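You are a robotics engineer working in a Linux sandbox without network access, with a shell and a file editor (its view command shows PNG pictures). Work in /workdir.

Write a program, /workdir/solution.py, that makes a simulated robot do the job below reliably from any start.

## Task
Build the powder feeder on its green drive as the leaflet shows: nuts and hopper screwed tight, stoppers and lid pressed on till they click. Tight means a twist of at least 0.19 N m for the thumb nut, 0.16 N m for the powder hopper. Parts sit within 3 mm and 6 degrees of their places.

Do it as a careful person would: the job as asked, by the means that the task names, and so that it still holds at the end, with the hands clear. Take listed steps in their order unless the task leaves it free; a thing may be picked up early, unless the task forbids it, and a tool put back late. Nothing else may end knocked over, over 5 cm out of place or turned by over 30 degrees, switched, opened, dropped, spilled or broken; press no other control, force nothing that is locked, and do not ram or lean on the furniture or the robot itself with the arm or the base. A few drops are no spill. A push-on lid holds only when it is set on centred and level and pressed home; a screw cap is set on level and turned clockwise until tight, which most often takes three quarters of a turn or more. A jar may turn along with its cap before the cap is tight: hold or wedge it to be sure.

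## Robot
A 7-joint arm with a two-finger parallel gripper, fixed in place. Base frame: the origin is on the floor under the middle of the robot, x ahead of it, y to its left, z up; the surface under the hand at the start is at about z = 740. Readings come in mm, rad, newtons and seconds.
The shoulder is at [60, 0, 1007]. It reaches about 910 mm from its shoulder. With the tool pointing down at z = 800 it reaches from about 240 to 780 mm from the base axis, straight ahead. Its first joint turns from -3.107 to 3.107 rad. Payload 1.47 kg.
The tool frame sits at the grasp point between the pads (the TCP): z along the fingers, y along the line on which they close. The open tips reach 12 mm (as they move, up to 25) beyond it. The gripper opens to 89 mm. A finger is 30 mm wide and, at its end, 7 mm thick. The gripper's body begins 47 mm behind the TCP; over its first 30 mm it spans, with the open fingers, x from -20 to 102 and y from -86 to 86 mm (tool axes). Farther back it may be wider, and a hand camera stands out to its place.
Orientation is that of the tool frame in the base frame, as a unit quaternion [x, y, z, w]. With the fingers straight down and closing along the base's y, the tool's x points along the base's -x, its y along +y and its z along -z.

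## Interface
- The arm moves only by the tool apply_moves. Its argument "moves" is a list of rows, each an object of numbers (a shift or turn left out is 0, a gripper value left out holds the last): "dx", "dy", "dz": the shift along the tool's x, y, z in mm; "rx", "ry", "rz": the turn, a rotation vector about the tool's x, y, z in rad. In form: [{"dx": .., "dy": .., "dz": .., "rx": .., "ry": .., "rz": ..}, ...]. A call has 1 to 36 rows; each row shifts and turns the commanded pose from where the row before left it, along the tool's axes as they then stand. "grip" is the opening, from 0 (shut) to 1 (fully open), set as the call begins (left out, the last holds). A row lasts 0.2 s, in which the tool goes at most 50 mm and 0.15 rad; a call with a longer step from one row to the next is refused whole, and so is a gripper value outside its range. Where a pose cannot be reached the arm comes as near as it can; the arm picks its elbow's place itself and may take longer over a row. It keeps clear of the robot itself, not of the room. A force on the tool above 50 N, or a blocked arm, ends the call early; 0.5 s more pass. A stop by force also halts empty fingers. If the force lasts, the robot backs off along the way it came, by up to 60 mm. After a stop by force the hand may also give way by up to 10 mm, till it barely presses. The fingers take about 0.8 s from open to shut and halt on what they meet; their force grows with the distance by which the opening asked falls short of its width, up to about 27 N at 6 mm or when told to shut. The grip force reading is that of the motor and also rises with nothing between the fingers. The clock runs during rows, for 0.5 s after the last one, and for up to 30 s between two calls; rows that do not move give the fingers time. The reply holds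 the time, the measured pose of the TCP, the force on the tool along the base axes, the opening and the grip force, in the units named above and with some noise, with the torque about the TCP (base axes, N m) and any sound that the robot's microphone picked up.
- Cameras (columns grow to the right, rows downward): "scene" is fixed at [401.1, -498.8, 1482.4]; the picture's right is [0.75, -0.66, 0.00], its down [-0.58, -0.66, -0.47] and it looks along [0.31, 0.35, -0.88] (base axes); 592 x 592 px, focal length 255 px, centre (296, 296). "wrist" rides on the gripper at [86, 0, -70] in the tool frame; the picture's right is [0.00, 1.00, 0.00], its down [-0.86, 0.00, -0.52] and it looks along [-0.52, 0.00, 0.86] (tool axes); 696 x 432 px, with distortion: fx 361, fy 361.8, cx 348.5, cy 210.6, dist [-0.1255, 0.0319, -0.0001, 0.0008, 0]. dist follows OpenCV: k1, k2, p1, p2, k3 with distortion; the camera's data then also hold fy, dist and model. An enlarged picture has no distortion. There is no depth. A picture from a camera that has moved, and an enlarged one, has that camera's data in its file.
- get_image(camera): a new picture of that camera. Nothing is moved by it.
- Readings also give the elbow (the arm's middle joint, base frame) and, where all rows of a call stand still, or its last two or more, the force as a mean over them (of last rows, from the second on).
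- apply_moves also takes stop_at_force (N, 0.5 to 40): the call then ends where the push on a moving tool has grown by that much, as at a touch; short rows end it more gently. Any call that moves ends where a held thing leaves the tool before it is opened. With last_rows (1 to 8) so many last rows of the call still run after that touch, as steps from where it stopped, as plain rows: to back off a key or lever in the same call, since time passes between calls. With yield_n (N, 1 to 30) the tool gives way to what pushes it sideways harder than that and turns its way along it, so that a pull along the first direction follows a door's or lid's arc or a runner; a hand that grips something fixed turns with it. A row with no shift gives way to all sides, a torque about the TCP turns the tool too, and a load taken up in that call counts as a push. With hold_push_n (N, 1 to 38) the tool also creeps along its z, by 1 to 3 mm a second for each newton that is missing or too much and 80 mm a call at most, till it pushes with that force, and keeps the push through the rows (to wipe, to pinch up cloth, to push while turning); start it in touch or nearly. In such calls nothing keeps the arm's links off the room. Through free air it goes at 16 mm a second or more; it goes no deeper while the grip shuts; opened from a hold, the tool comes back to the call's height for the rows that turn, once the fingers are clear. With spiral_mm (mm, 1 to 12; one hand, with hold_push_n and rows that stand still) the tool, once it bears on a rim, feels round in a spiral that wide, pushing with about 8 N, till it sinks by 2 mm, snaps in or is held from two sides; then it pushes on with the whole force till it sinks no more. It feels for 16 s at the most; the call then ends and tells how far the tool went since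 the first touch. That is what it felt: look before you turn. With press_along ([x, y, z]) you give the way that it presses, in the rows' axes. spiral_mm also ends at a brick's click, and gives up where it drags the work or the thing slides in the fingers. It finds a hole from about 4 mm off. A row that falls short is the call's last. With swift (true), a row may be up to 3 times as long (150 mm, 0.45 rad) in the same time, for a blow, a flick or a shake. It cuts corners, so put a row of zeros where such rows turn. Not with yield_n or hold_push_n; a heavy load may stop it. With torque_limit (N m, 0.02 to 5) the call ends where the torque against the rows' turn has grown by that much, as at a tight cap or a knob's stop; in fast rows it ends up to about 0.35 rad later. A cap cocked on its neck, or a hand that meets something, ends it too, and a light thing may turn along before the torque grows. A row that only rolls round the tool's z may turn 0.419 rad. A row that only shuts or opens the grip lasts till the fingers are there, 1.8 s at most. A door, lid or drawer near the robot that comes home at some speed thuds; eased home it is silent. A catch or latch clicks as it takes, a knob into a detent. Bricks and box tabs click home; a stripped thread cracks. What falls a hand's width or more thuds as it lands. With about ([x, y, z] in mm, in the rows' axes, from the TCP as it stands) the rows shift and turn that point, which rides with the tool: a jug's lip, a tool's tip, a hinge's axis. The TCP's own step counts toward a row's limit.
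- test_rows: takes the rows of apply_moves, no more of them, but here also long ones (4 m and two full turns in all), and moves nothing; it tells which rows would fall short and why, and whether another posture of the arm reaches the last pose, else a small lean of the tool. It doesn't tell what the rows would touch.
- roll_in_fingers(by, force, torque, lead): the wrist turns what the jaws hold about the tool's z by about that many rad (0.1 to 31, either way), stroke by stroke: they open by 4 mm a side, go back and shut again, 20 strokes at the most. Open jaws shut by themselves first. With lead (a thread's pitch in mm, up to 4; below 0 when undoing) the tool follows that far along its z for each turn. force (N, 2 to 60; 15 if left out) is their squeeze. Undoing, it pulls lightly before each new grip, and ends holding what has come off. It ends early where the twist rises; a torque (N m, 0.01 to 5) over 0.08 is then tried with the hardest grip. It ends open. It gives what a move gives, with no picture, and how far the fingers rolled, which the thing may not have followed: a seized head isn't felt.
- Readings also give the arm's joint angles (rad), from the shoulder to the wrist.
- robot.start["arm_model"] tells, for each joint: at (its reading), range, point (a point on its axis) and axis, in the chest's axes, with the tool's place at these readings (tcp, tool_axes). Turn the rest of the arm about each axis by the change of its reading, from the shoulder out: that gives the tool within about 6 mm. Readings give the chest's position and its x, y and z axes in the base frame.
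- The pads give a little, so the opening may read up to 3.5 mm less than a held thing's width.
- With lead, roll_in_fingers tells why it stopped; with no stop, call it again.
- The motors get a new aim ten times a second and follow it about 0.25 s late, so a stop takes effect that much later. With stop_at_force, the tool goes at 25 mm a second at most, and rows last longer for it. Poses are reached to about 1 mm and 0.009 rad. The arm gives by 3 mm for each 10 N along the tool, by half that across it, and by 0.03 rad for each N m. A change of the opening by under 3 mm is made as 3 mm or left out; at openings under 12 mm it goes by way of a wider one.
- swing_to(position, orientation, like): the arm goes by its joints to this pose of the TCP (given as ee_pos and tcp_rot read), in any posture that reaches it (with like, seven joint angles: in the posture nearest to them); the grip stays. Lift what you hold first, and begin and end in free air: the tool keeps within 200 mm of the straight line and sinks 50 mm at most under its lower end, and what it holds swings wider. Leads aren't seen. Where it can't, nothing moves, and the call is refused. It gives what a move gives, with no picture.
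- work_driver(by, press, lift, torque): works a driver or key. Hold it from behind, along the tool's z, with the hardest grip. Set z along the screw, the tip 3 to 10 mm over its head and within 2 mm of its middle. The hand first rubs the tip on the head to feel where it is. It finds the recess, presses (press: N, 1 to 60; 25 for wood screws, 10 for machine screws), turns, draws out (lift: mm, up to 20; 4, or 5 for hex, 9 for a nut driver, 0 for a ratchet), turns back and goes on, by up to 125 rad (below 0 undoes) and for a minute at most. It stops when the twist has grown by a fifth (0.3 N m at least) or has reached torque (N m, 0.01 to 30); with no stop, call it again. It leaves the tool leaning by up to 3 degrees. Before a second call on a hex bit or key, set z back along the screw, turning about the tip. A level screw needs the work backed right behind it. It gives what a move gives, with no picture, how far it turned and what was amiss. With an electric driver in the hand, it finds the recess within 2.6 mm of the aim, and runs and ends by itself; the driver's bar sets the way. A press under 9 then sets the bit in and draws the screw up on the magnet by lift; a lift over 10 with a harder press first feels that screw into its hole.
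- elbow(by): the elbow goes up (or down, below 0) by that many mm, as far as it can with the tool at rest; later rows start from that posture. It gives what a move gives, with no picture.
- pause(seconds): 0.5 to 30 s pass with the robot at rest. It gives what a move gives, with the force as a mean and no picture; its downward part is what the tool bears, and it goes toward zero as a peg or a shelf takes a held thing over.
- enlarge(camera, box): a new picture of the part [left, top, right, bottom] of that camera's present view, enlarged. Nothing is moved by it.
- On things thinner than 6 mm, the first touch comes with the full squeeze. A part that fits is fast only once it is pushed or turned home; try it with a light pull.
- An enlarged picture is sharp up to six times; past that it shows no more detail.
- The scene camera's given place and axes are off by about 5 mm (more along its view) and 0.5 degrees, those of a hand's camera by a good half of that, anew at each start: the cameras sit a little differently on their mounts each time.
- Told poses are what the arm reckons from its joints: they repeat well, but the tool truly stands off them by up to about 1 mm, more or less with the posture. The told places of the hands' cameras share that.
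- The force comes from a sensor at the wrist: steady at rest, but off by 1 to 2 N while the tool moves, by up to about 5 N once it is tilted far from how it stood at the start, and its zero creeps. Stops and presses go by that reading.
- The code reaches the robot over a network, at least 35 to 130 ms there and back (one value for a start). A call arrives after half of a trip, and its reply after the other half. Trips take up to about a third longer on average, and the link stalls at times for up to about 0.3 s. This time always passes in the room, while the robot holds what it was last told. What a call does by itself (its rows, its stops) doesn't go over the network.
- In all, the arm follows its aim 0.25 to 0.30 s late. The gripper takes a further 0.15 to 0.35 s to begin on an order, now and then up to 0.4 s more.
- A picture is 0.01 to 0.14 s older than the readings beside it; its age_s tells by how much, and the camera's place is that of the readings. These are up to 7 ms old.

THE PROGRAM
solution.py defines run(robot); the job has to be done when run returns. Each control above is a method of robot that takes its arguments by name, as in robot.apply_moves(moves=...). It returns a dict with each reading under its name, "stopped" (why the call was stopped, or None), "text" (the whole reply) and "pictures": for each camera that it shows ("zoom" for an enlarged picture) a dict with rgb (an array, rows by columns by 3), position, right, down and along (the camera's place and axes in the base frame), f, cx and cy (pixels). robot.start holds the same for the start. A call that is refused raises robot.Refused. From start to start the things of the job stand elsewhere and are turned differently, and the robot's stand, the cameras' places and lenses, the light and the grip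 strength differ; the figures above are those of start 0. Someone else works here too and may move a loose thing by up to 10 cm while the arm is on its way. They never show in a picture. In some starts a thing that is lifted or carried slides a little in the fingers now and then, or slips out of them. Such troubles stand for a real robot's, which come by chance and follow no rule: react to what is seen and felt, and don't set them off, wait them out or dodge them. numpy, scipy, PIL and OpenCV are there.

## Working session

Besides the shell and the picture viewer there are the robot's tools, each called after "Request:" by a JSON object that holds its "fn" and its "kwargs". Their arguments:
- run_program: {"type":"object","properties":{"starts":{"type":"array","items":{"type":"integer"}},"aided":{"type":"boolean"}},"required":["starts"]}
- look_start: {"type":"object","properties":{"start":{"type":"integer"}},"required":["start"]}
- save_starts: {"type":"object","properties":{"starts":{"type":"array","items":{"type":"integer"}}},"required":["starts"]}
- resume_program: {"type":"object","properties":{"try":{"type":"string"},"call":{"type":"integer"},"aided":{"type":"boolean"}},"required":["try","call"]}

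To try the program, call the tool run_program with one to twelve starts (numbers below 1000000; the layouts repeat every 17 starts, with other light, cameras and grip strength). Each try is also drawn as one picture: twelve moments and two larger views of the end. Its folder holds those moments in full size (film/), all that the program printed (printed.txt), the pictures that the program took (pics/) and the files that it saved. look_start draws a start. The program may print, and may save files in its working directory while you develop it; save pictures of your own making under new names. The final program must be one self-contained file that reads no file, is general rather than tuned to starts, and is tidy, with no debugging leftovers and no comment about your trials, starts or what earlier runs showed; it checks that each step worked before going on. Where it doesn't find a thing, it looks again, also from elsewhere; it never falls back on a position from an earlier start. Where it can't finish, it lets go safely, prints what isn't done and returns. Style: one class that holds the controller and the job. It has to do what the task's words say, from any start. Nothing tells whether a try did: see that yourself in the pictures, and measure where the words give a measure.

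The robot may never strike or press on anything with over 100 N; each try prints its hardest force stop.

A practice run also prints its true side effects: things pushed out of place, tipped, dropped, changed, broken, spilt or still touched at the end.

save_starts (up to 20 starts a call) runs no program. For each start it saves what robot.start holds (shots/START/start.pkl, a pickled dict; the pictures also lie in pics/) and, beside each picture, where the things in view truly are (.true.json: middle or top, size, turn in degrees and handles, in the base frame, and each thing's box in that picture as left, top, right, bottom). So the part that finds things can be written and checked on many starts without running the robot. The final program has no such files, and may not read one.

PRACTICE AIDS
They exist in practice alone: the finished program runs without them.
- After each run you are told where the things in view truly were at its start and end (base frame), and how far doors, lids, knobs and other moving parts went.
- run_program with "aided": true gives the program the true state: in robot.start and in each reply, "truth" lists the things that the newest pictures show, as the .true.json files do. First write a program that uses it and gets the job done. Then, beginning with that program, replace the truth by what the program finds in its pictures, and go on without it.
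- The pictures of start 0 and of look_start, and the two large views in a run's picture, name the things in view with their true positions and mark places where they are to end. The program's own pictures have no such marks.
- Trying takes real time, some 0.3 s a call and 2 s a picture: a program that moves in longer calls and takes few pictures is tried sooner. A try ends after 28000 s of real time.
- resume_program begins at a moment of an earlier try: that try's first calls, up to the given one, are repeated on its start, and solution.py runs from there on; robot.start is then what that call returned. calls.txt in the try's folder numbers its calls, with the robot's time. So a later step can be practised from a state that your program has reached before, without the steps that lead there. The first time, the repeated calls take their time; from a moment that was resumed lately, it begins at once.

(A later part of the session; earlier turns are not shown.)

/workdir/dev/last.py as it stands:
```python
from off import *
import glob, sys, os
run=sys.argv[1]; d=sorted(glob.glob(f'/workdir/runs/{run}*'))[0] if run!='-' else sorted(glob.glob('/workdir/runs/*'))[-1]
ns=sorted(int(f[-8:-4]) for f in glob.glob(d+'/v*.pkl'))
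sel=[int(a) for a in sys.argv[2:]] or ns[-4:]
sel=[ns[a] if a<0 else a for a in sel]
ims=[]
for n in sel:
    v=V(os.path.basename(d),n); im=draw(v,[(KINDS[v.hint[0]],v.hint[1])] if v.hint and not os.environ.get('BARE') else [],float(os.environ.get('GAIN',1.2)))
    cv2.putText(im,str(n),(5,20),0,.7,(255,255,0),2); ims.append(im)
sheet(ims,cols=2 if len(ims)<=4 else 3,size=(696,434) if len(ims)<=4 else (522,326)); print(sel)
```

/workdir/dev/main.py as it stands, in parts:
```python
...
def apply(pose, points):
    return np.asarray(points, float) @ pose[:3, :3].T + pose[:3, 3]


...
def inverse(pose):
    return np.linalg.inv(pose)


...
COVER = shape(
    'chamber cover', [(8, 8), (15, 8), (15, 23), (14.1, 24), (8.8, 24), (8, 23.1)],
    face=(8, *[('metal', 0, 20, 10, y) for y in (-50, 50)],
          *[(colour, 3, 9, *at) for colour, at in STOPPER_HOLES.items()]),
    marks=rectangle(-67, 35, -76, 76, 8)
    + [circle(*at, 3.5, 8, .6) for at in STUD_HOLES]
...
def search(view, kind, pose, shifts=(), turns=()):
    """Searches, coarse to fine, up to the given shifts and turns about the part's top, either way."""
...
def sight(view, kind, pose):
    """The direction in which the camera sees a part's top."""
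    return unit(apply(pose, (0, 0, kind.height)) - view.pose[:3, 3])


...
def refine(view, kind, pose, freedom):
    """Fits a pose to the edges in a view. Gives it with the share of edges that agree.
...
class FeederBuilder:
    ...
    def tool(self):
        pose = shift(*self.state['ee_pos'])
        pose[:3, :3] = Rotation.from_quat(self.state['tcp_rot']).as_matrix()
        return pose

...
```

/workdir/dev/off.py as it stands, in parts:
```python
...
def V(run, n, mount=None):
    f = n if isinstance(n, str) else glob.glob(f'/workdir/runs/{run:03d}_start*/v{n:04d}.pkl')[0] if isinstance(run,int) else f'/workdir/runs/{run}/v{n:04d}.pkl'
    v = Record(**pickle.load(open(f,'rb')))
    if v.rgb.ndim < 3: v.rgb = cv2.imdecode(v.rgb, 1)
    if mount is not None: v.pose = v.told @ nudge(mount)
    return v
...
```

```bash
cd /workdir && ls runs/022_start102/v009*; dev/py dev/last.py 022_start102 93 96; for s in 113 116 106; do echo "=== $s"; dev/lg 022_start$s | grep -v "^STATE\|^found\|^cal" | grep -v "^ #.*gap [0-9.]* $" | cut -c1-200; done
```

```text
runs/022_start102/v0093.pkl
runs/022_start102/v0096.pkl
[93, 96]
=== 113
 (real s 9.34 )
mount [-1.17 -0.57 1.42 0.07 0.12 -0.31] [649.75 -80.11 780.38] 0.14 [0.4 0.56 0.55 0.38 0.6 0.55 0.46 0.51]
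STAGE finding the kit
PICK white thrust washer
 (real s 8.77 )
first white thrust washer [711.9 84.61 769.68] 0.8
second white thrust washer [711.93 84.81 769.14] [711.84 84.7 769.04] 0.0 0.77 0.16
 true [712. 85. 771.] [769. 773.] tilt 0 yaw 90.0
grasp [711.84 84.7 792.62] 7.39 0.0
in hand white thrust washer [0.03 0.08 0.12] [-0.47 -0.29 -0. ] 0.7
 true [712. 85. 771.] [769. 773.] tilt 0 yaw 90.0 in tool [ 0.04 -0.38 21.4 ]
in hand white thrust washer [-0.22 -0.01 0.23] [-0.06 -0.06 -0. ] 0.63
 true [650. -79. 821.] [818. 823.] tilt 1 yaw 60.0 in tool [-0.2 -0.91 20.99]
place [649.95 -80.01 806.93] -22.52 0.23
 #44 {26, 'stop_at_force': 5} [649.7 -80.5 808.9] F [-0.6 0.3 1.2] Mz 0.0 gap 31.7 stopped in row 25: TOUCH
 #45 {5, 'stop_at_force': 5} [649.7 -80.4 808.9] F [-0.6 0.2 1.1] Mz 0.0 gap 31.7 stopped in row 5: TOUCH
short by 1.97 [-0.23 -0.4 1.97]
height white thrust washer [ 0.09 -0.67 0.58] [-0.11 -0.28 0.15] 0.63 0.42
 true [650. -80. 786.] [784. 788.] tilt 0 yaw 59.0
PICK metering disc
first metering disc [ 835.43 -381.27 740.67] 0.76
second metering disc [ 835.41 -381.4 740.23] [ 835.43 -381.34 740.42] 0.0 0.63 0.09
 true [ 836. -381. 748.] [740. 756.] tilt 0 yaw 75.0
grasp [ 827.28 -377.33 775.48] -26.19 45.0
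in hand metering disc [-0.13 0.12 -0.1 ] [0.16 0.27 0.16] 0.52
 true [ 836. -381. 748.] [740. 756.] tilt 0 yaw 75.0 in tool [-12.13 -0.78 26.06]
in hand metering disc [-0.29 -0.02 0.33] [ 0.27 -0.45 0.27] 0.58
 true [650. -80. 826.] [818. 835.] tilt 0 yaw 96.0 in tool [-12.75 0.2 26.53]
place [640.2 -78.98 822.26] -6.28 45.01
 #63 {22, 'stop_at_force': 5} [640.1 -78.7 823.5] F [ 0.3 0.9 -0.9] Mz -0.07 gap 18.5 stopped in row 22: TOUCH
 #64 {4, 'stop_at_force': 5} [640.1 -78.7 823.4] F [ 0.7 0.8 -0.9] Mz -0.08 gap 18.0 stopped in row 4: TOUCH
short by 1.14 [-0.03 0.45 1.16]
height metering disc [-0.06 0.36 1.86] [ -0.1 0.11 -11.3 ] 0.75 0.21
 true [650. -79. 796.] [788. 804.] tilt 0 yaw 100.0
PICK chamber ring
first chamber ring [ 699.87 -270. 739.62] 0.93
second chamber ring [ 699.64 -270.11 739.97] [ 699.86 -270.05 740.19] 0.0 0.77 0.1
 true [ 700. -270. 753.] [740. 766.] tilt 0 yaw 65.0
grasp [ 717.48 -228.31 779.55] -22.89 0.0
in hand chamber ring [-0.89 -1.17 -0.11] [-0.01 0.21 -0. ] 0.79
 true [ 700. -268. 753.] [740. 766.] tilt 0 yaw 65.0 in tool [-0.22 43.53 26.93]
in hand chamber ring [-0.08 0.04 0.21] [-0.14 -0.01 0. ] 0.8
 true [650. -79. 822.] [809. 835.] tilt 0 yaw 55.0 in tool [-0.11 42.85 26.85]
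place [673.44 -42.96 820.19] -32.93 0.16
 #82 {20, 'stop_at_force': 5} [674.4 -43.4 819.8] F [-0.5 0.4 0.5] Mz 0.0 gap 9.9 stopped in row 20: TOUCH
short by -0.39 [ 1.1 -0.72 -0.21]
height chamber ring [-0.66 -0.19 -0.52] [-0.01 -0.12 0.24] 0.71 0.17
 true [650. -80. 793.] [780. 806.] tilt 0 yaw 55.0
PICK chamber cover
first chamber cover [ 530.55 -225.35 739.67] 0.85
second chamber cover [ 530.47 -225.34 739.83] [ 530.51 -225.34 739.82] -4.94 0.75 0.06
 true [ 515. -224. 752.] [740. 764.] tilt 0 yaw -95.0
grasp [ 530.51 -225.34 774.04] -95.6 0.0
in hand chamber cover [ 0.09 0.05 -0.05] [-0. 0.04 0.11] 0.79
 true [ 515. -224. 752.] [740. 764.] tilt 0 yaw -95.0 in tool [-0.18 15.69 21.64]
in hand chamber cover [ 0.02 -0. 0.01] [ 0. -0.03 -0. ] 0.78
 true [649. -80. 861.] [849. 873.] tilt 0 yaw -90.0 in tool [-0.42 16.07 21.95]
place [665.65 -80.61 840.26] -90.76 0.26
 #101 {34, 'stop_at_force': 5} [665.7 -80.4 839.7] F [-0.2 0.2 -2.1] Mz -0.01 gap 28.8 stopped in row 34: TOUCH
short by -0.56 [ 0. 0.16 -0.56]
height chamber cover [ 0.39 0.07 -0.51] [ 0.2 -0. -0.42] 0.69 0.28
 true [650. -80. 818.] [806. 830.] tilt 0 yaw -90.0
STAGE thrust washer, disc, ring and cover
PICK brass washer
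first brass washer [659.5 129.8 768.47] 0.85
second brass washer [659.51 129.62 768.61] [659.53 129.72 768.66] 0.0 0.83 0.13
 true [660. 80. 771.] [769. 773.] tilt 0 yaw 90.0
 true [660. 130. 771.] [769. 773.] tilt 0 yaw 90.0
grasp [659.53 129.72 792.61] 12.2 0.0
in hand brass washer [-0.07 0.15 0.05] [ 0.03 -0.56 0. ] 0.66
 true [660. 80. 771.] [769. 773.] tilt 0 yaw 90.0 in tool [-10.18 48.68 21.6 ]
 true [660. 130. 771.] [769. 773.] tilt 0 yaw 90.0 in tool [ 0.27 -0.22 21.9 ]
in hand brass washer [-0.05 -0.02 0.08] [-0.04 0.33 -0. ] 0.8
 true [660. 80. 771.] [769. 773.] tilt 0 yaw 90.0 in tool [ 14.36 -98.95 103.25]
 true [650. -19. 852.] [850. 854.] tilt 0 yaw 80.0 in tool [ 0.34 -0.64 22. ]
place [649.84 -19.1 838.62] 2.2 0.34
 #118 {26, 'stop_at_force': 5} [650. -19.3 856.2] F [-0.5 0.2 0.1] Mz 0.0 gap 17.6 stopped in row 10: TOUCH
 #119 {21, 'stop_at_force': 5} [650. -19.2 838.9] F [-0.4 0.1 0.8] Mz 0.0 gap 17.6 stopped in row 21: TOUCH
short by 0.28 [ 0.2 -0.2 0.28]
height brass washer [ 0.38 -0. -0.67] [ 0. -0.01 -1.19] 0.72 0.02
 true [660. 80. 771.] [769. 773.] tilt 0 yaw 90.0
 true [650. -19. 816.] [814. 818.] tilt 0 yaw 77.0
PICK brass washer
first brass washer [659.63 79.69 768.41] 0.88
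second brass washer [659.5 79.82 768.88] [659.66 79.77 769.03] 0.0 0.82 0.14
 true [660. 80. 771.] [769. 773.] tilt 0 yaw 90.0
 true [650. -19. 816.] [814. 818.] tilt 0 yaw 77.0
grasp [659.66 79.77 792.99] 7.57 0.0
in hand brass washer [-0.78 0.13 0.26] [-0.95 -0.38 -0.01] 0.66
 true [660. 80. 771.] [769. 773.] tilt 1 yaw 90.0 in tool [-0.39 -0.06 22.2 ]
 true [650. -19. 816.] [814. 818.] tilt 0 yaw 77.0 in tool [-23.13 96.62 -23.19]
in hand brass washer [-0. 0. 0.02] [-0.04 0.41 -0.01] 0.84
 true [ 650. -140. 852.] [850. 854.] tilt 1 yaw 70.0 in tool [ 0.04 -0.47 22.1 ]
 true [650. -19. 816.] [814. 818.] tilt 0 yaw 77.0 in tool [ -25.63 -118.63 58.37]
place [ 650.05 -141.11 838.54] -12.41 0.23
 (real s 8.53 )
short by 0.36 [0.28 0.22 0.36]
 (real s 8.27 )
height brass washer [-0.27 0.49 -0.54] [ 0.04 0.21 -0.08] 0.7 0.31
 true [ 650. -140. 816.] [814. 818.] tilt 0 yaw 68.0
 true [650. -19. 816.] [814. 818.] tilt 0 yaw 77.0
PICK thumb nut
first thumb nut [691.5 182.68 763.23] 0.82
second thumb nut [691.82 182.59 762.7 ] [691.48 182.58 762.34] 0.0 0.8 0.2
 true [691. 183. 770.] [762. 779.] tilt 0 yaw 66.0
 true [675. 232. 770.] [762. 779.] tilt 0 yaw 89.0
grasp [691.48 182.58 796.34] -23.88 0.0
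in hand thumb nut [0.38 0.18 0.92] [0.4 0.13 0. ] 0.79
 true [692. 184. 771.] [762. 779.] tilt 0 yaw 66.0 in tool [ 0.26 -1.22 26.21]
 true [675. 232. 770.] [762. 779.] tilt 0 yaw 89.0 in tool [-34.66 -38.28 27.33]
in hand thumb nut [-0.25 -0.01 0.25] [-0.03 -0.13 -0. ] 0.73
 true [650. -19. 857.] [848. 865.] tilt 0 yaw 87.0 in tool [ 0.19 -0.15 26.5 ]
 true [675. 232. 770.] [762. 779.] tilt 0 yaw 89.0 in tool [ 9.09 -251.71 115.01]
place [649.22 -19.05 858.24] -3.65 0.26
 #156 {16, 'stop_at_force': 5} [649.5 -19.1 859.1] F [-0.4 0. 0.5] Mz -0.01 gap 24.9 stopped in row 16: TOUCH
short by 0.86 [ 0.24 -0.06 0.86]
height thumb nut [0.6 0.04 6.33] [0. 0.03 5.52] 0.75 0.05
 true [650. -19. 832.] [824. 841.] tilt 0 yaw 87.0
 true [675. 232. 770.] [762. 779.] tilt 0 yaw 89.0
height thumb nut [ 0.67 -0.09 6.26] [-0. -0.05 5.6 ] 0.85 0.06
 true [650. -19. 832.] [824. 841.] tilt 0 yaw 87.0
 true [675. 232. 770.] [762. 779.] tilt 0 yaw 89.0
 (real s 46.4 )
 #164 roll_in_fingers {'by': 30.14, 'force': 15, 'torque': 0.1, 'lead': 1.0} [650.2 -19.3 852.6] F [-0.4 0.1 0.1] Mz -0.02 gap 38.1 | fingers rolled: 18.85 | strokes: 7
height thumb nut [ 0.73 -0.09 3.13] [-0. -0.04 2.4 ] 0.82 0.05
 true [650. -19. 829.] [821. 838.] tilt 0 yaw 86.0
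 true [675. 232. 770.] [762. 779.] tilt 0 yaw 89.0
 (real s 38.15 )
 #169 roll_in_fingers {'by': 10.08, 'force': 15, 'torque': 0.1, 'lead': 1.0} [649.1 -19.1 850.3] F [0. 0. 0.2] Mz -0.02 gap 38.1 | fingers rolled: 10.071 | strokes: 5
height thumb nut [ 0.72 -0.22 1.46] [-0. -0.1 0.77] 0.79 0.14
 true [650. -19. 828.] [819. 836.] tilt 0 yaw -131.0
 true [675. 232. 770.] [762. 779.] tilt 0 yaw 89.0
PICK thumb nut
first thumb nut [674.51 231.33 763.35] 0.84
second thumb nut [674.93 231.16 762.82] [674.52 231.15 762.4 ] 0.0 0.8 0.27
 true [650. -19. 828.] [819. 836.] tilt 0 yaw -131.0
 true [675. 232. 770.] [762. 779.] tilt 0 yaw 89.0
grasp [674.52 231.15 796.39] 20.6 0.0
in hand thumb nut [ 0.42 0.06 -0.17] [-0. -0.28 0. ] 0.71
 true [650. -19. 828.] [819. 836.] tilt 0 yaw -131.0 in tool [-110.98 225.3 -31.55]
 true [675. 232. 771.] [762. 779.] tilt 0 yaw 89.0 in tool [ 0.72 -0.95 25.1 ]
in hand thumb nut [-0.08 -0.01 0.08] [-0.16 0.12 -0. ] 0.71
 true [650. -19. 828.] [819. 836.] tilt 0 yaw -131.0 in tool [ -18.51 -120.79 55.5 ]
 true [ 650. -141. 858.] [849. 866.] tilt 0 yaw 60.0 in tool [ 0.46 -0.28 25.5 ]
place [ 649.9 -140.97 858.58] -9.24 0.16
 #189 {16, 'stop_at_force': 5} [ 649.6 -141. 858.1] F [-0.1 -0.1 0.3] Mz -0.01 gap 24.9 stopped in row 15: TOUCH
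short by -0.48 [-0.34 0.06 -0.48]
height thumb nut [ 0.38 -0.18 6.41] [-0.01 -0.06 5.87] 0.77 0.09
 true [650. -19. 828.] [819. 836.] tilt 0 yaw -131.0
 true [ 650. -141. 832.] [824. 841.] tilt 0 yaw 60.0
height thumb nut [ 0.16 -0.14 6.06] [-0.01 -0.05 5.88] 0.79 0.07
 true [650. -19. 828.] [819. 836.] tilt 0 yaw -131.0
 true [ 650. -141. 832.] [824. 841.] tilt 0 yaw 60.0
=== 116
 (real s 10.72 )
mount [ 3.01 3.28 -1.08 0.29 -0. -0.13] [649.85 -80.06 780.8 ] -0.01 [0.62 0.46 0.49 0.49 0.56 0.52 0.63 0.59]
STAGE finding the kit
PICK white thrust washer
 (real s 8.8 )
first white thrust washer [711.73 85. 769.55] 0.84
second white thrust washer [712.15 84.73 769.61] [711.75 84.84 769.14] 0.0 0.79 0.25
 true [712. 85. 771.] [769. 773.] tilt 0 yaw 90.0
grasp [711.75 84.84 792.72] 7.41 0.0
in hand white thrust washer [ 0.23 0.15 -0.4 ] [-0.34 0.01 -0. ] 0.73
 true [712. 85. 771.] [769. 773.] tilt 1 yaw 90.0 in tool [ 0.04 -0.3 22.1 ]
in hand white thrust washer [-0.03 -0.01 0.05] [ 0.07 -0.03 -0. ] 0.76
 true [650. -80. 821.] [819. 823.] tilt 1 yaw 60.0 in tool [-0.36 -0.61 22.3 ]
place [650.13 -80.01 808.26] -22.9 0.11
 #43 {26, 'stop_at_force': 5} [650.1 -80.2 808.8] F [ 0.3 -0.4 1.1] Mz 0.01 gap 31.7 stopped in row 26: TOUCH
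short by 0.54 [ 0.02 -0.21 0.54]
height white thrust washer [ 0.32 -0.27 0.16] [-0.02 -0.05 -0.41] 0.72 0.08
 true [650. -80. 786.] [784. 788.] tilt 0 yaw 59.0
PICK metering disc
first metering disc [ 827.97 -374.97 740.52] 0.98
second metering disc [ 827.72 -374.71 740.76] [ 827.83 -374.84 741.13] 0.0 0.91 0.24
 true [ 828. -374. 748.] [740. 756.] tilt 0 yaw 126.0
grasp [ 821.71 -371.85 776.63] -26.02 40.0
in hand metering disc [-0.25 0.08 0.01] [ 0.08 -0.15 0.07] 0.92
 true [ 828. -375. 748.] [740. 756.] tilt 0 yaw 126.0 in tool [-12.85 -0.03 26.41]
in hand metering disc [ 0.2 -0.01 -0.09] [0.15 0.11 0.12] 0.75
 true [651. -80. 826.] [818. 834.] tilt 0 yaw 145.0 in tool [-12.65 0.06 26.58]
place [643.01 -79.24 823.57] -5.94 39.96
 #63 {22, 'stop_at_force': 5} [642.9 -79.4 824.7] F [-0.2 0.1 0. ] Mz -0.01 gap 18.7 stopped in row 22: TOUCH
 #64 {4, 'stop_at_force': 5} [643. -79.4 824.7] F [-0.1 -0.1 0.6] Mz 0.0 gap 18.7 stopped in row 4: TOUCH
short by 1.13 [-0.04 -0.29 1.13]
height metering disc [-0.18 -0.31 0.36] [-0.05 -0.17 1.48] 0.84 0.25
 true [650. -80. 796.] [788. 804.] tilt 0 yaw 145.0
PICK chamber ring
first chamber ring [ 747.36 -200.2 740.17] 0.97
second chamber ring [ 747.25 -200.5 740.26] [ 747.26 -200.28 740.07] 0.0 0.86 0.19
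 true [ 748. -200. 753.] [740. 766.] tilt 0 yaw 86.0
grasp [ 727.22 -240.91 779.43] -26.25 0.0
in hand chamber ring [-0.86 1.55 0.81] [ 0.34 0.02 -0. ] 0.91
 true [ 746. -201. 753.] [740. 766.] tilt 0 yaw 88.0 in tool [ -0.47 -43.84 26.93]
in hand chamber ring [-0.05 -0.03 0.64] [-1.04 0.41 0.01] 0.89
 true [649. -80. 821.] [807. 835.] tilt 1 yaw 88.0 in tool [ -0.29 -43.7 27.73]
place [ 630.47 -119.41 819.43] -26.13 0.32
 #81 {20, 'stop_at_force': 5} [ 631. -119.9 819.8] F [ 0.3 -0.3 0.6] Mz 0.01 gap 9.5 stopped in row 19: TOUCH
short by 0.37 [ 0.56 -0.34 0.54]
height chamber ring [-0.25 -0.19 -0.69] [-0.13 -0.09 -0.7 ] 0.82 0.22
 true [650. -80. 793.] [780. 806.] tilt 0 yaw 88.0
PICK chamber cover
first chamber cover [ 510.42 -258.29 740.15] 0.86
second chamber cover [ 510.17 -258.43 740.2 ] [ 510.31 -258.37 740.26] 38.8 0.82 0.2
 true [ 498. -268. 752.] [740. 764.] tilt 0 yaw -51.0
grasp [ 510.31 -258.37 774.48] -49.84 0.0
in hand chamber cover [0. 0.09 0.02] [ 0.09 0.16 -0.01] 0.86
 true [ 498. -268. 752.] [740. 764.] tilt 0 yaw -51.0 in tool [-0.34 15.59 22.93]
in hand chamber cover [-0.02 -0.02 -0.02] [0.02 0.06 0.03] 0.85
 true [650. -80. 861.] [849. 874.] tilt 0 yaw -90.0 in tool [-0.41 16.26 23.05]
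place [666. -79.79 841.34] -88.35 0.11
 #100 {34, 'stop_at_force': 5} [666.5 -79.6 840.8] F [ 0.4 -0.5 -1.7] Mz 0.02 gap 28.8 stopped in row 34: TOUCH
short by -0.54 [ 0.57 0.22 -0.54]
height chamber cover [ 0.52 -0.27 -0.51] [ 0.26 -0. -0.88] 0.8 0.37
 true [651. -80. 818.] [806. 830.] tilt 0 yaw -90.0
STAGE thrust washer, disc, ring and cover
PICK brass washer
first brass washer [660. 129.74 768.91] 0.98
second brass washer [659.65 129.66 769.47] [659.99 129.65 769.82] 0.0 0.8 0.21
 true [660. 80. 771.] [769. 773.] tilt 0 yaw 90.0
 true [660. 130. 771.] [769. 773.] tilt 0 yaw 90.0
grasp [659.99 129.65 793.78] -27.82 0.0
in hand brass washer [-0.32 0.19 0.38] [-0.77 0.25 -0. ] 0.74
 true [660. 80. 771.] [769. 773.] tilt 0 yaw 90.0 in tool [23.29 43.62 23.22]
 true [660. 130. 771.] [769. 773.] tilt 1 yaw 90.0 in tool [-0.11 -0.57 23.1 ]
in hand brass washer [-0.19 -0.02 0.23] [-0.02 -0.2 -0.01] 0.86
 true [660. 80. 771.] [769. 773.] tilt 0 yaw 90.0 in tool [ 14.56 -98.89 102.88]
 true [650. -19. 851.] [849. 854.] tilt 1 yaw 120.0 in tool [ 0.25 -0.08 23.3 ]
place [649.75 -18.84 839.08] 2.59 0.16
 #117 {27, 'stop_at_force': 5} [649.8 -18.8 839.2] F [ 0. -0.4 0.5] Mz 0.0 gap 17.6 stopped in row 27: TOUCH
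short by 0.12 [-0.01 0.02 0.12]
height brass washer [-0.37 -0.19 -0.44] [ 0. -0.09 0.08] 0.76 0.13
 true [660. 80. 771.] [769. 773.] tilt 0 yaw 90.0
 true [650. -19. 816.] [814. 818.] tilt 0 yaw 120.0
PICK brass washer
first brass washer [659.54 79.89 768.69] 0.97
second brass washer [659.71 79.76 769.31] [659.58 79.82 769.12] 0.0 0.86 0.1
 true [660. 80. 771.] [769. 773.] tilt 0 yaw 90.0
 true [650. -19. 816.] [814. 818.] tilt 0 yaw 120.0
grasp [659.58 79.82 793.08] 7.57 0.0
in hand brass washer [ 0.1 0.18 -0.53] [0.98 0.09 0. ] 0.72
 true [660. 81. 771.] [769. 773.] tilt 1 yaw 90.0 in tool [ 0.57 -0.47 21.7 ]
 true [650. -19. 816.] [814. 818.] tilt 0 yaw 120.0 in tool [-22.91 97.34 -23.1 ]
in hand brass washer [-0.07 -0. 0.11] [-0. -0.07 0.02] 0.83
 true [ 650. -141. 852.] [850. 855.] tilt 1 yaw 70.0 in tool [ 0.3 0.2 22.2]
 true [650. -19. 816.] [814. 818.] tilt 0 yaw 120.0 in tool [ -25.37 -119.13 57.98]
place [ 649.98 -140.85 838.48] -12.21 0.11
 (real s 10.15 )
 #134 {26, 'stop_at_force': 5} [ 650.5 -140.8 839.1] F [ 0. -0.3 0.3] Mz 0.01 gap 17.6 stopped in row 26: TOUCH
short by 0.62 [0.48 0.06 0.62]
height brass washer [ 0.54 -0.06 -0.39] [ 0.01 0.04 -1.14] 0.76 0.05
 true [ 651. -141. 816.] [814. 818.] tilt 0 yaw 66.0
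 true [650. -19. 816.] [814. 818.] tilt 0 yaw 120.0
PICK thumb nut
first thumb nut [696.56 165.44 763.48] 0.98
second thumb nut [697.18 165.51 762.98] [696.54 165.41 762.24] 0.0 0.83 0.24
 true [697. 166. 770.] [762. 779.] tilt 0 yaw 93.0
 true [646. 174. 770.] [762. 779.] tilt 0 yaw 72.0
grasp [696.54 165.41 796.23] 14.55 0.0
in hand thumb nut [ 0.63 0.19 -0.67] [0.19 0.03 0. ] 0.83
 true [697. 166. 771.] [762. 779.] tilt 0 yaw 93.0 in tool [ 0.62 -0.41 24.7 ]
 true [646. 174. 770.] [762. 779.] tilt 0 yaw 72.0 in tool [-46.76 -20.91 25.67]
in hand thumb nut [ 0.11 0.01 -0.12] [-0.01 0.11 0. ] 0.77
 true [650. -19. 858.] [850. 867.] tilt 0 yaw 73.0 in tool [ 0.3 -0.02 25.5 ]
 true [646. 174. 770.] [762. 779.] tilt 0 yaw 72.0 in tool [ -22.22 -191.72 113.55]
place [649.87 -18.8 858.66] -5.53 0.11
short by -0.86 [-0.16 0.08 -0.86]
height thumb nut [ 0.48 -0.16 6.16] [-0.01 -0.05 5.48] 0.81 0.07
 true [650. -19. 832.] [824. 841.] tilt 0 yaw 73.0
 true [646. 174. 770.] [762. 779.] tilt 0 yaw 72.0
height thumb nut [ 0.41 -0.11 5.95] [-0. -0.04 5.53] 0.84 0.06
 true [650. -19. 832.] [824. 841.] tilt 0 yaw 73.0
 true [646. 174. 770.] [762. 779.] tilt 0 yaw 72.0
 (real s 52.25 )
 #160 roll_in_fingers {'by': 29.73, 'force': 15, 'torque': 0.1, 'lead': 1.0} [649.8 -19. 853.1] F [ 0.1 -0.5 0.2] Mz 0.0 gap 37.3 | fingers rolled: 19.024 | strokes: 7
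height thumb nut [ 0.59 -0.39 2.88] [-0.01 -0.17 2.25] 0.86 0.25
 true [650. -19. 829.] [821. 838.] tilt 0 yaw 63.0
 true [646. 174. 770.] [762. 779.] tilt 0 yaw 72.0
 (real s 30.27 )
 #168 roll_in_fingers {'by': 9.1, 'force': 15, 'torque': 0.1, 'lead': 1.0} [650.2 -19. 851.4] F [ 0.1 -0.1 0. ] Mz 0.0 gap 37.6 | fingers rolled: 9.093 | strokes: 4
height thumb nut [ 0.54 -0.26 1.54] [-0.01 -0.11 0.97] 0.84 0.16
 true [650. -19. 828.] [819. 836.] tilt 0 yaw -98.0
 true [646. 174. 770.] [762. 779.] tilt 0 yaw 72.0
PICK thumb nut
first thumb nut [646.06 173.32 763.52] 0.94
second thumb nut [646.76 173.32 763.17] [646.05 173.24 762.36] 0.0 0.82 0.27
 true [650. -19. 828.] [819. 836.] tilt 0 yaw -98.0
 true [646. 174. 770.] [762. 779.] tilt 0 yaw 72.0
grasp [646.05 173.24 796.36] 16.45 0.0
in hand thumb nut [ 0.38 0.16 -0.4 ] [-0. 0.04 -0. ] 0.87
 true [650. -19. 828.] [819. 836.] tilt 0 yaw -98.0 in tool [-51.68 185.18 -31.24]
 true [646. 173. 771.] [762. 779.] tilt 0 yaw 72.0 in tool [-0.78 -0.23 25. ]
in hand thumb nut [ 0.05 -0.01 -0.05] [0. 0.08 0. ] 0.82
 true [650. -19. 828.] [819. 836.] tilt 0 yaw -98.0 in tool [ -28.39 -118.14 55.7 ]
 true [ 650. -140. 858.] [850. 867.] tilt 0 yaw 42.0 in tool [-0.5 -0.39 25.7 ]
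place [ 650.46 -140.97 858.74] -13.45 0.11
short by -0.64 [ 0.16 -0.17 -0.64]
height thumb nut [ 0.45 -0.32 6.34] [-0.02 -0.09 5.65] 0.78 0.14
 true [650. -19. 828.] [819. 836.] tilt 0 yaw -98.0
 true [ 650. -141. 832.] [824. 841.] tilt 0 yaw 42.0
height thumb nut [ 0.47 -0.37 6.31] [-0.03 -0.11 5.75] 0.83 0.17
 true [650. -19. 828.] [819. 836.] tilt 0 yaw -98.0
 true [ 650. -141. 832.] [824. 841.] tilt 0 yaw 42.0
=== 106
 (real s 14.08 )
mount [ 0.51 0.93 -4.93 -0.02 -0.29 0.22] [650.35 -79.4 781.43] 0.18 [0.61 0.68 0.75 0.86 0.59 0.54 0.52 0.57]
STAGE finding the kit
PICK white thrust washer
 (real s 9.55 )
first white thrust washer [712.27 85.87 770.46] 0.81
second white thrust washer [712.35 85.49 770.32] [712.28 85.68 770.28] 0.0 0.78 0.28
 true [712. 85. 771.] [769. 773.] tilt 0 yaw 90.0
grasp [712.28 85.68 793.86] 7.47 0.0
in hand white thrust washer [-0.07 -0.02 0.17] [ 0.5 -0.01 0. ] 0.71
 true [712. 86. 771.] [769. 773.] tilt 1 yaw 90.0 in tool [-0.25 0.02 22.9 ]
in hand white thrust washer [-0.13 -0.01 0.16] [-0.05 0.06 0. ] 0.76
 true [650. -80. 821.] [819. 823.] tilt 0 yaw 60.0 in tool [-0.29 0.32 22.9 ]
place [650.29 -79.49 808.46] -22.37 0.26
 #43 {26, 'stop_at_force': 5} [650.5 -79.8 809.2] F [-0.2 0.1 0.7] Mz 0.01 gap 31.6 stopped in row 26: TOUCH
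short by 0.74 [ 0.22 -0.39 0.74]
height white thrust washer [ 0.2 -0.4 0.55] [-0.06 -0.14 0.1 ] 0.69 0.21
 true [650. -80. 786.] [784. 788.] tilt 0 yaw 60.0
PICK metering disc
first metering disc [ 791.26 -410.79 741.68] 0.88
```

View /workdir/pics/a.png

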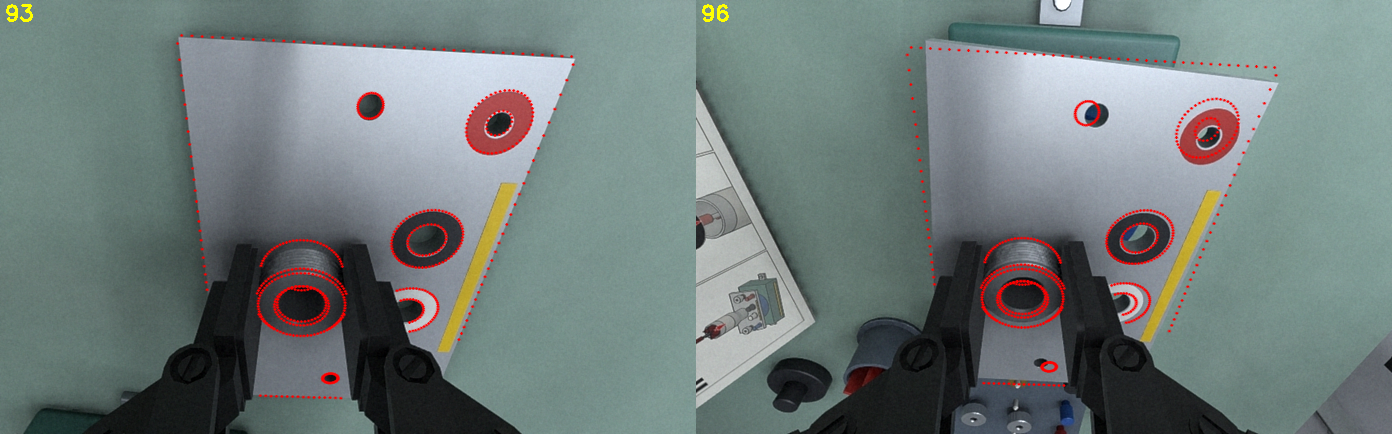

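```bash
cd /workdir && cat > /tmp/s.py <<'E'
from off import *
import time
a=V('022_start102',93); v=V('022_start102',96); k=COVER
pose=v.hint[1]; exp=inverse(v.tool)@pose
closing=v.tool[:3,1]; ray=sight(v,k,pose); play=6
t0=time.time()
p=search(v,k,pose,[play*np.cross(ray,closing),play*ray,closing],[2*play*closing,1.5*play*pose[:3,2]])
p,s=refine(v,k,p,(2,2,2,2,2,2)); print(time.time()-t0)
ch=inverse(v.tool)@p@inverse(exp)
print(apply(inverse(v.tool)@p-exp,(0,0,24)),Rotation.from_matrix(ch[:3,:3]).as_rotvec(degrees=True),s)
print(exp)
E
dev/py /tmp/s.py; grep -n "" runs/022_start102/calls.txt | sed -n 92,97p; dev/lg 022_start106 | tail -8 | cut -c1-200
```

```text
0.4633452892303467
[-0.19  0.14  2.39] [0.86 0.1  3.48] 0.8046511627906977
[[ 0.05 -1.   -0.   -0.88]
 [-1.   -0.05 -0.   -0.04]
 [ 0.    0.   -1.   34.9 ]
 [ 0.    0.    0.    1.  ]]
92:92 189.0 s apply_moves
93:93 189.1 s enlarge
94:94 191.1 s apply_moves
95:95 195.7 s apply_moves
96:96 195.8 s enlarge
97:97 197.3 s apply_moves
height white thrust washer [ 0.2 -0.4 0.55] [-0.06 -0.14 0.1 ] 0.69 0.21
 true [650. -80. 786.] [784. 788.] tilt 0 yaw 60.0
STATE pick46 after call 46
PICK metering disc
 #47 {13, 'grip': 1.0} [ 743.9 -383.1 850.2] F [ 0.4 0.1 -0.4] Mz 0.0 gap 88.8 
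first metering disc [ 791.26 -410.79 741.68] 0.88
 #49 {3} [ 743.8 -383. 890.3] F [-0.2 0.2 -0.7] Mz 0.01 gap 88.8 
 #50 {15, 'grip': 1.0} [ 520.8 -0.9 1071.9] F [ 0. 0.1 -0.2] Mz 0.01 gap 88.8 
```

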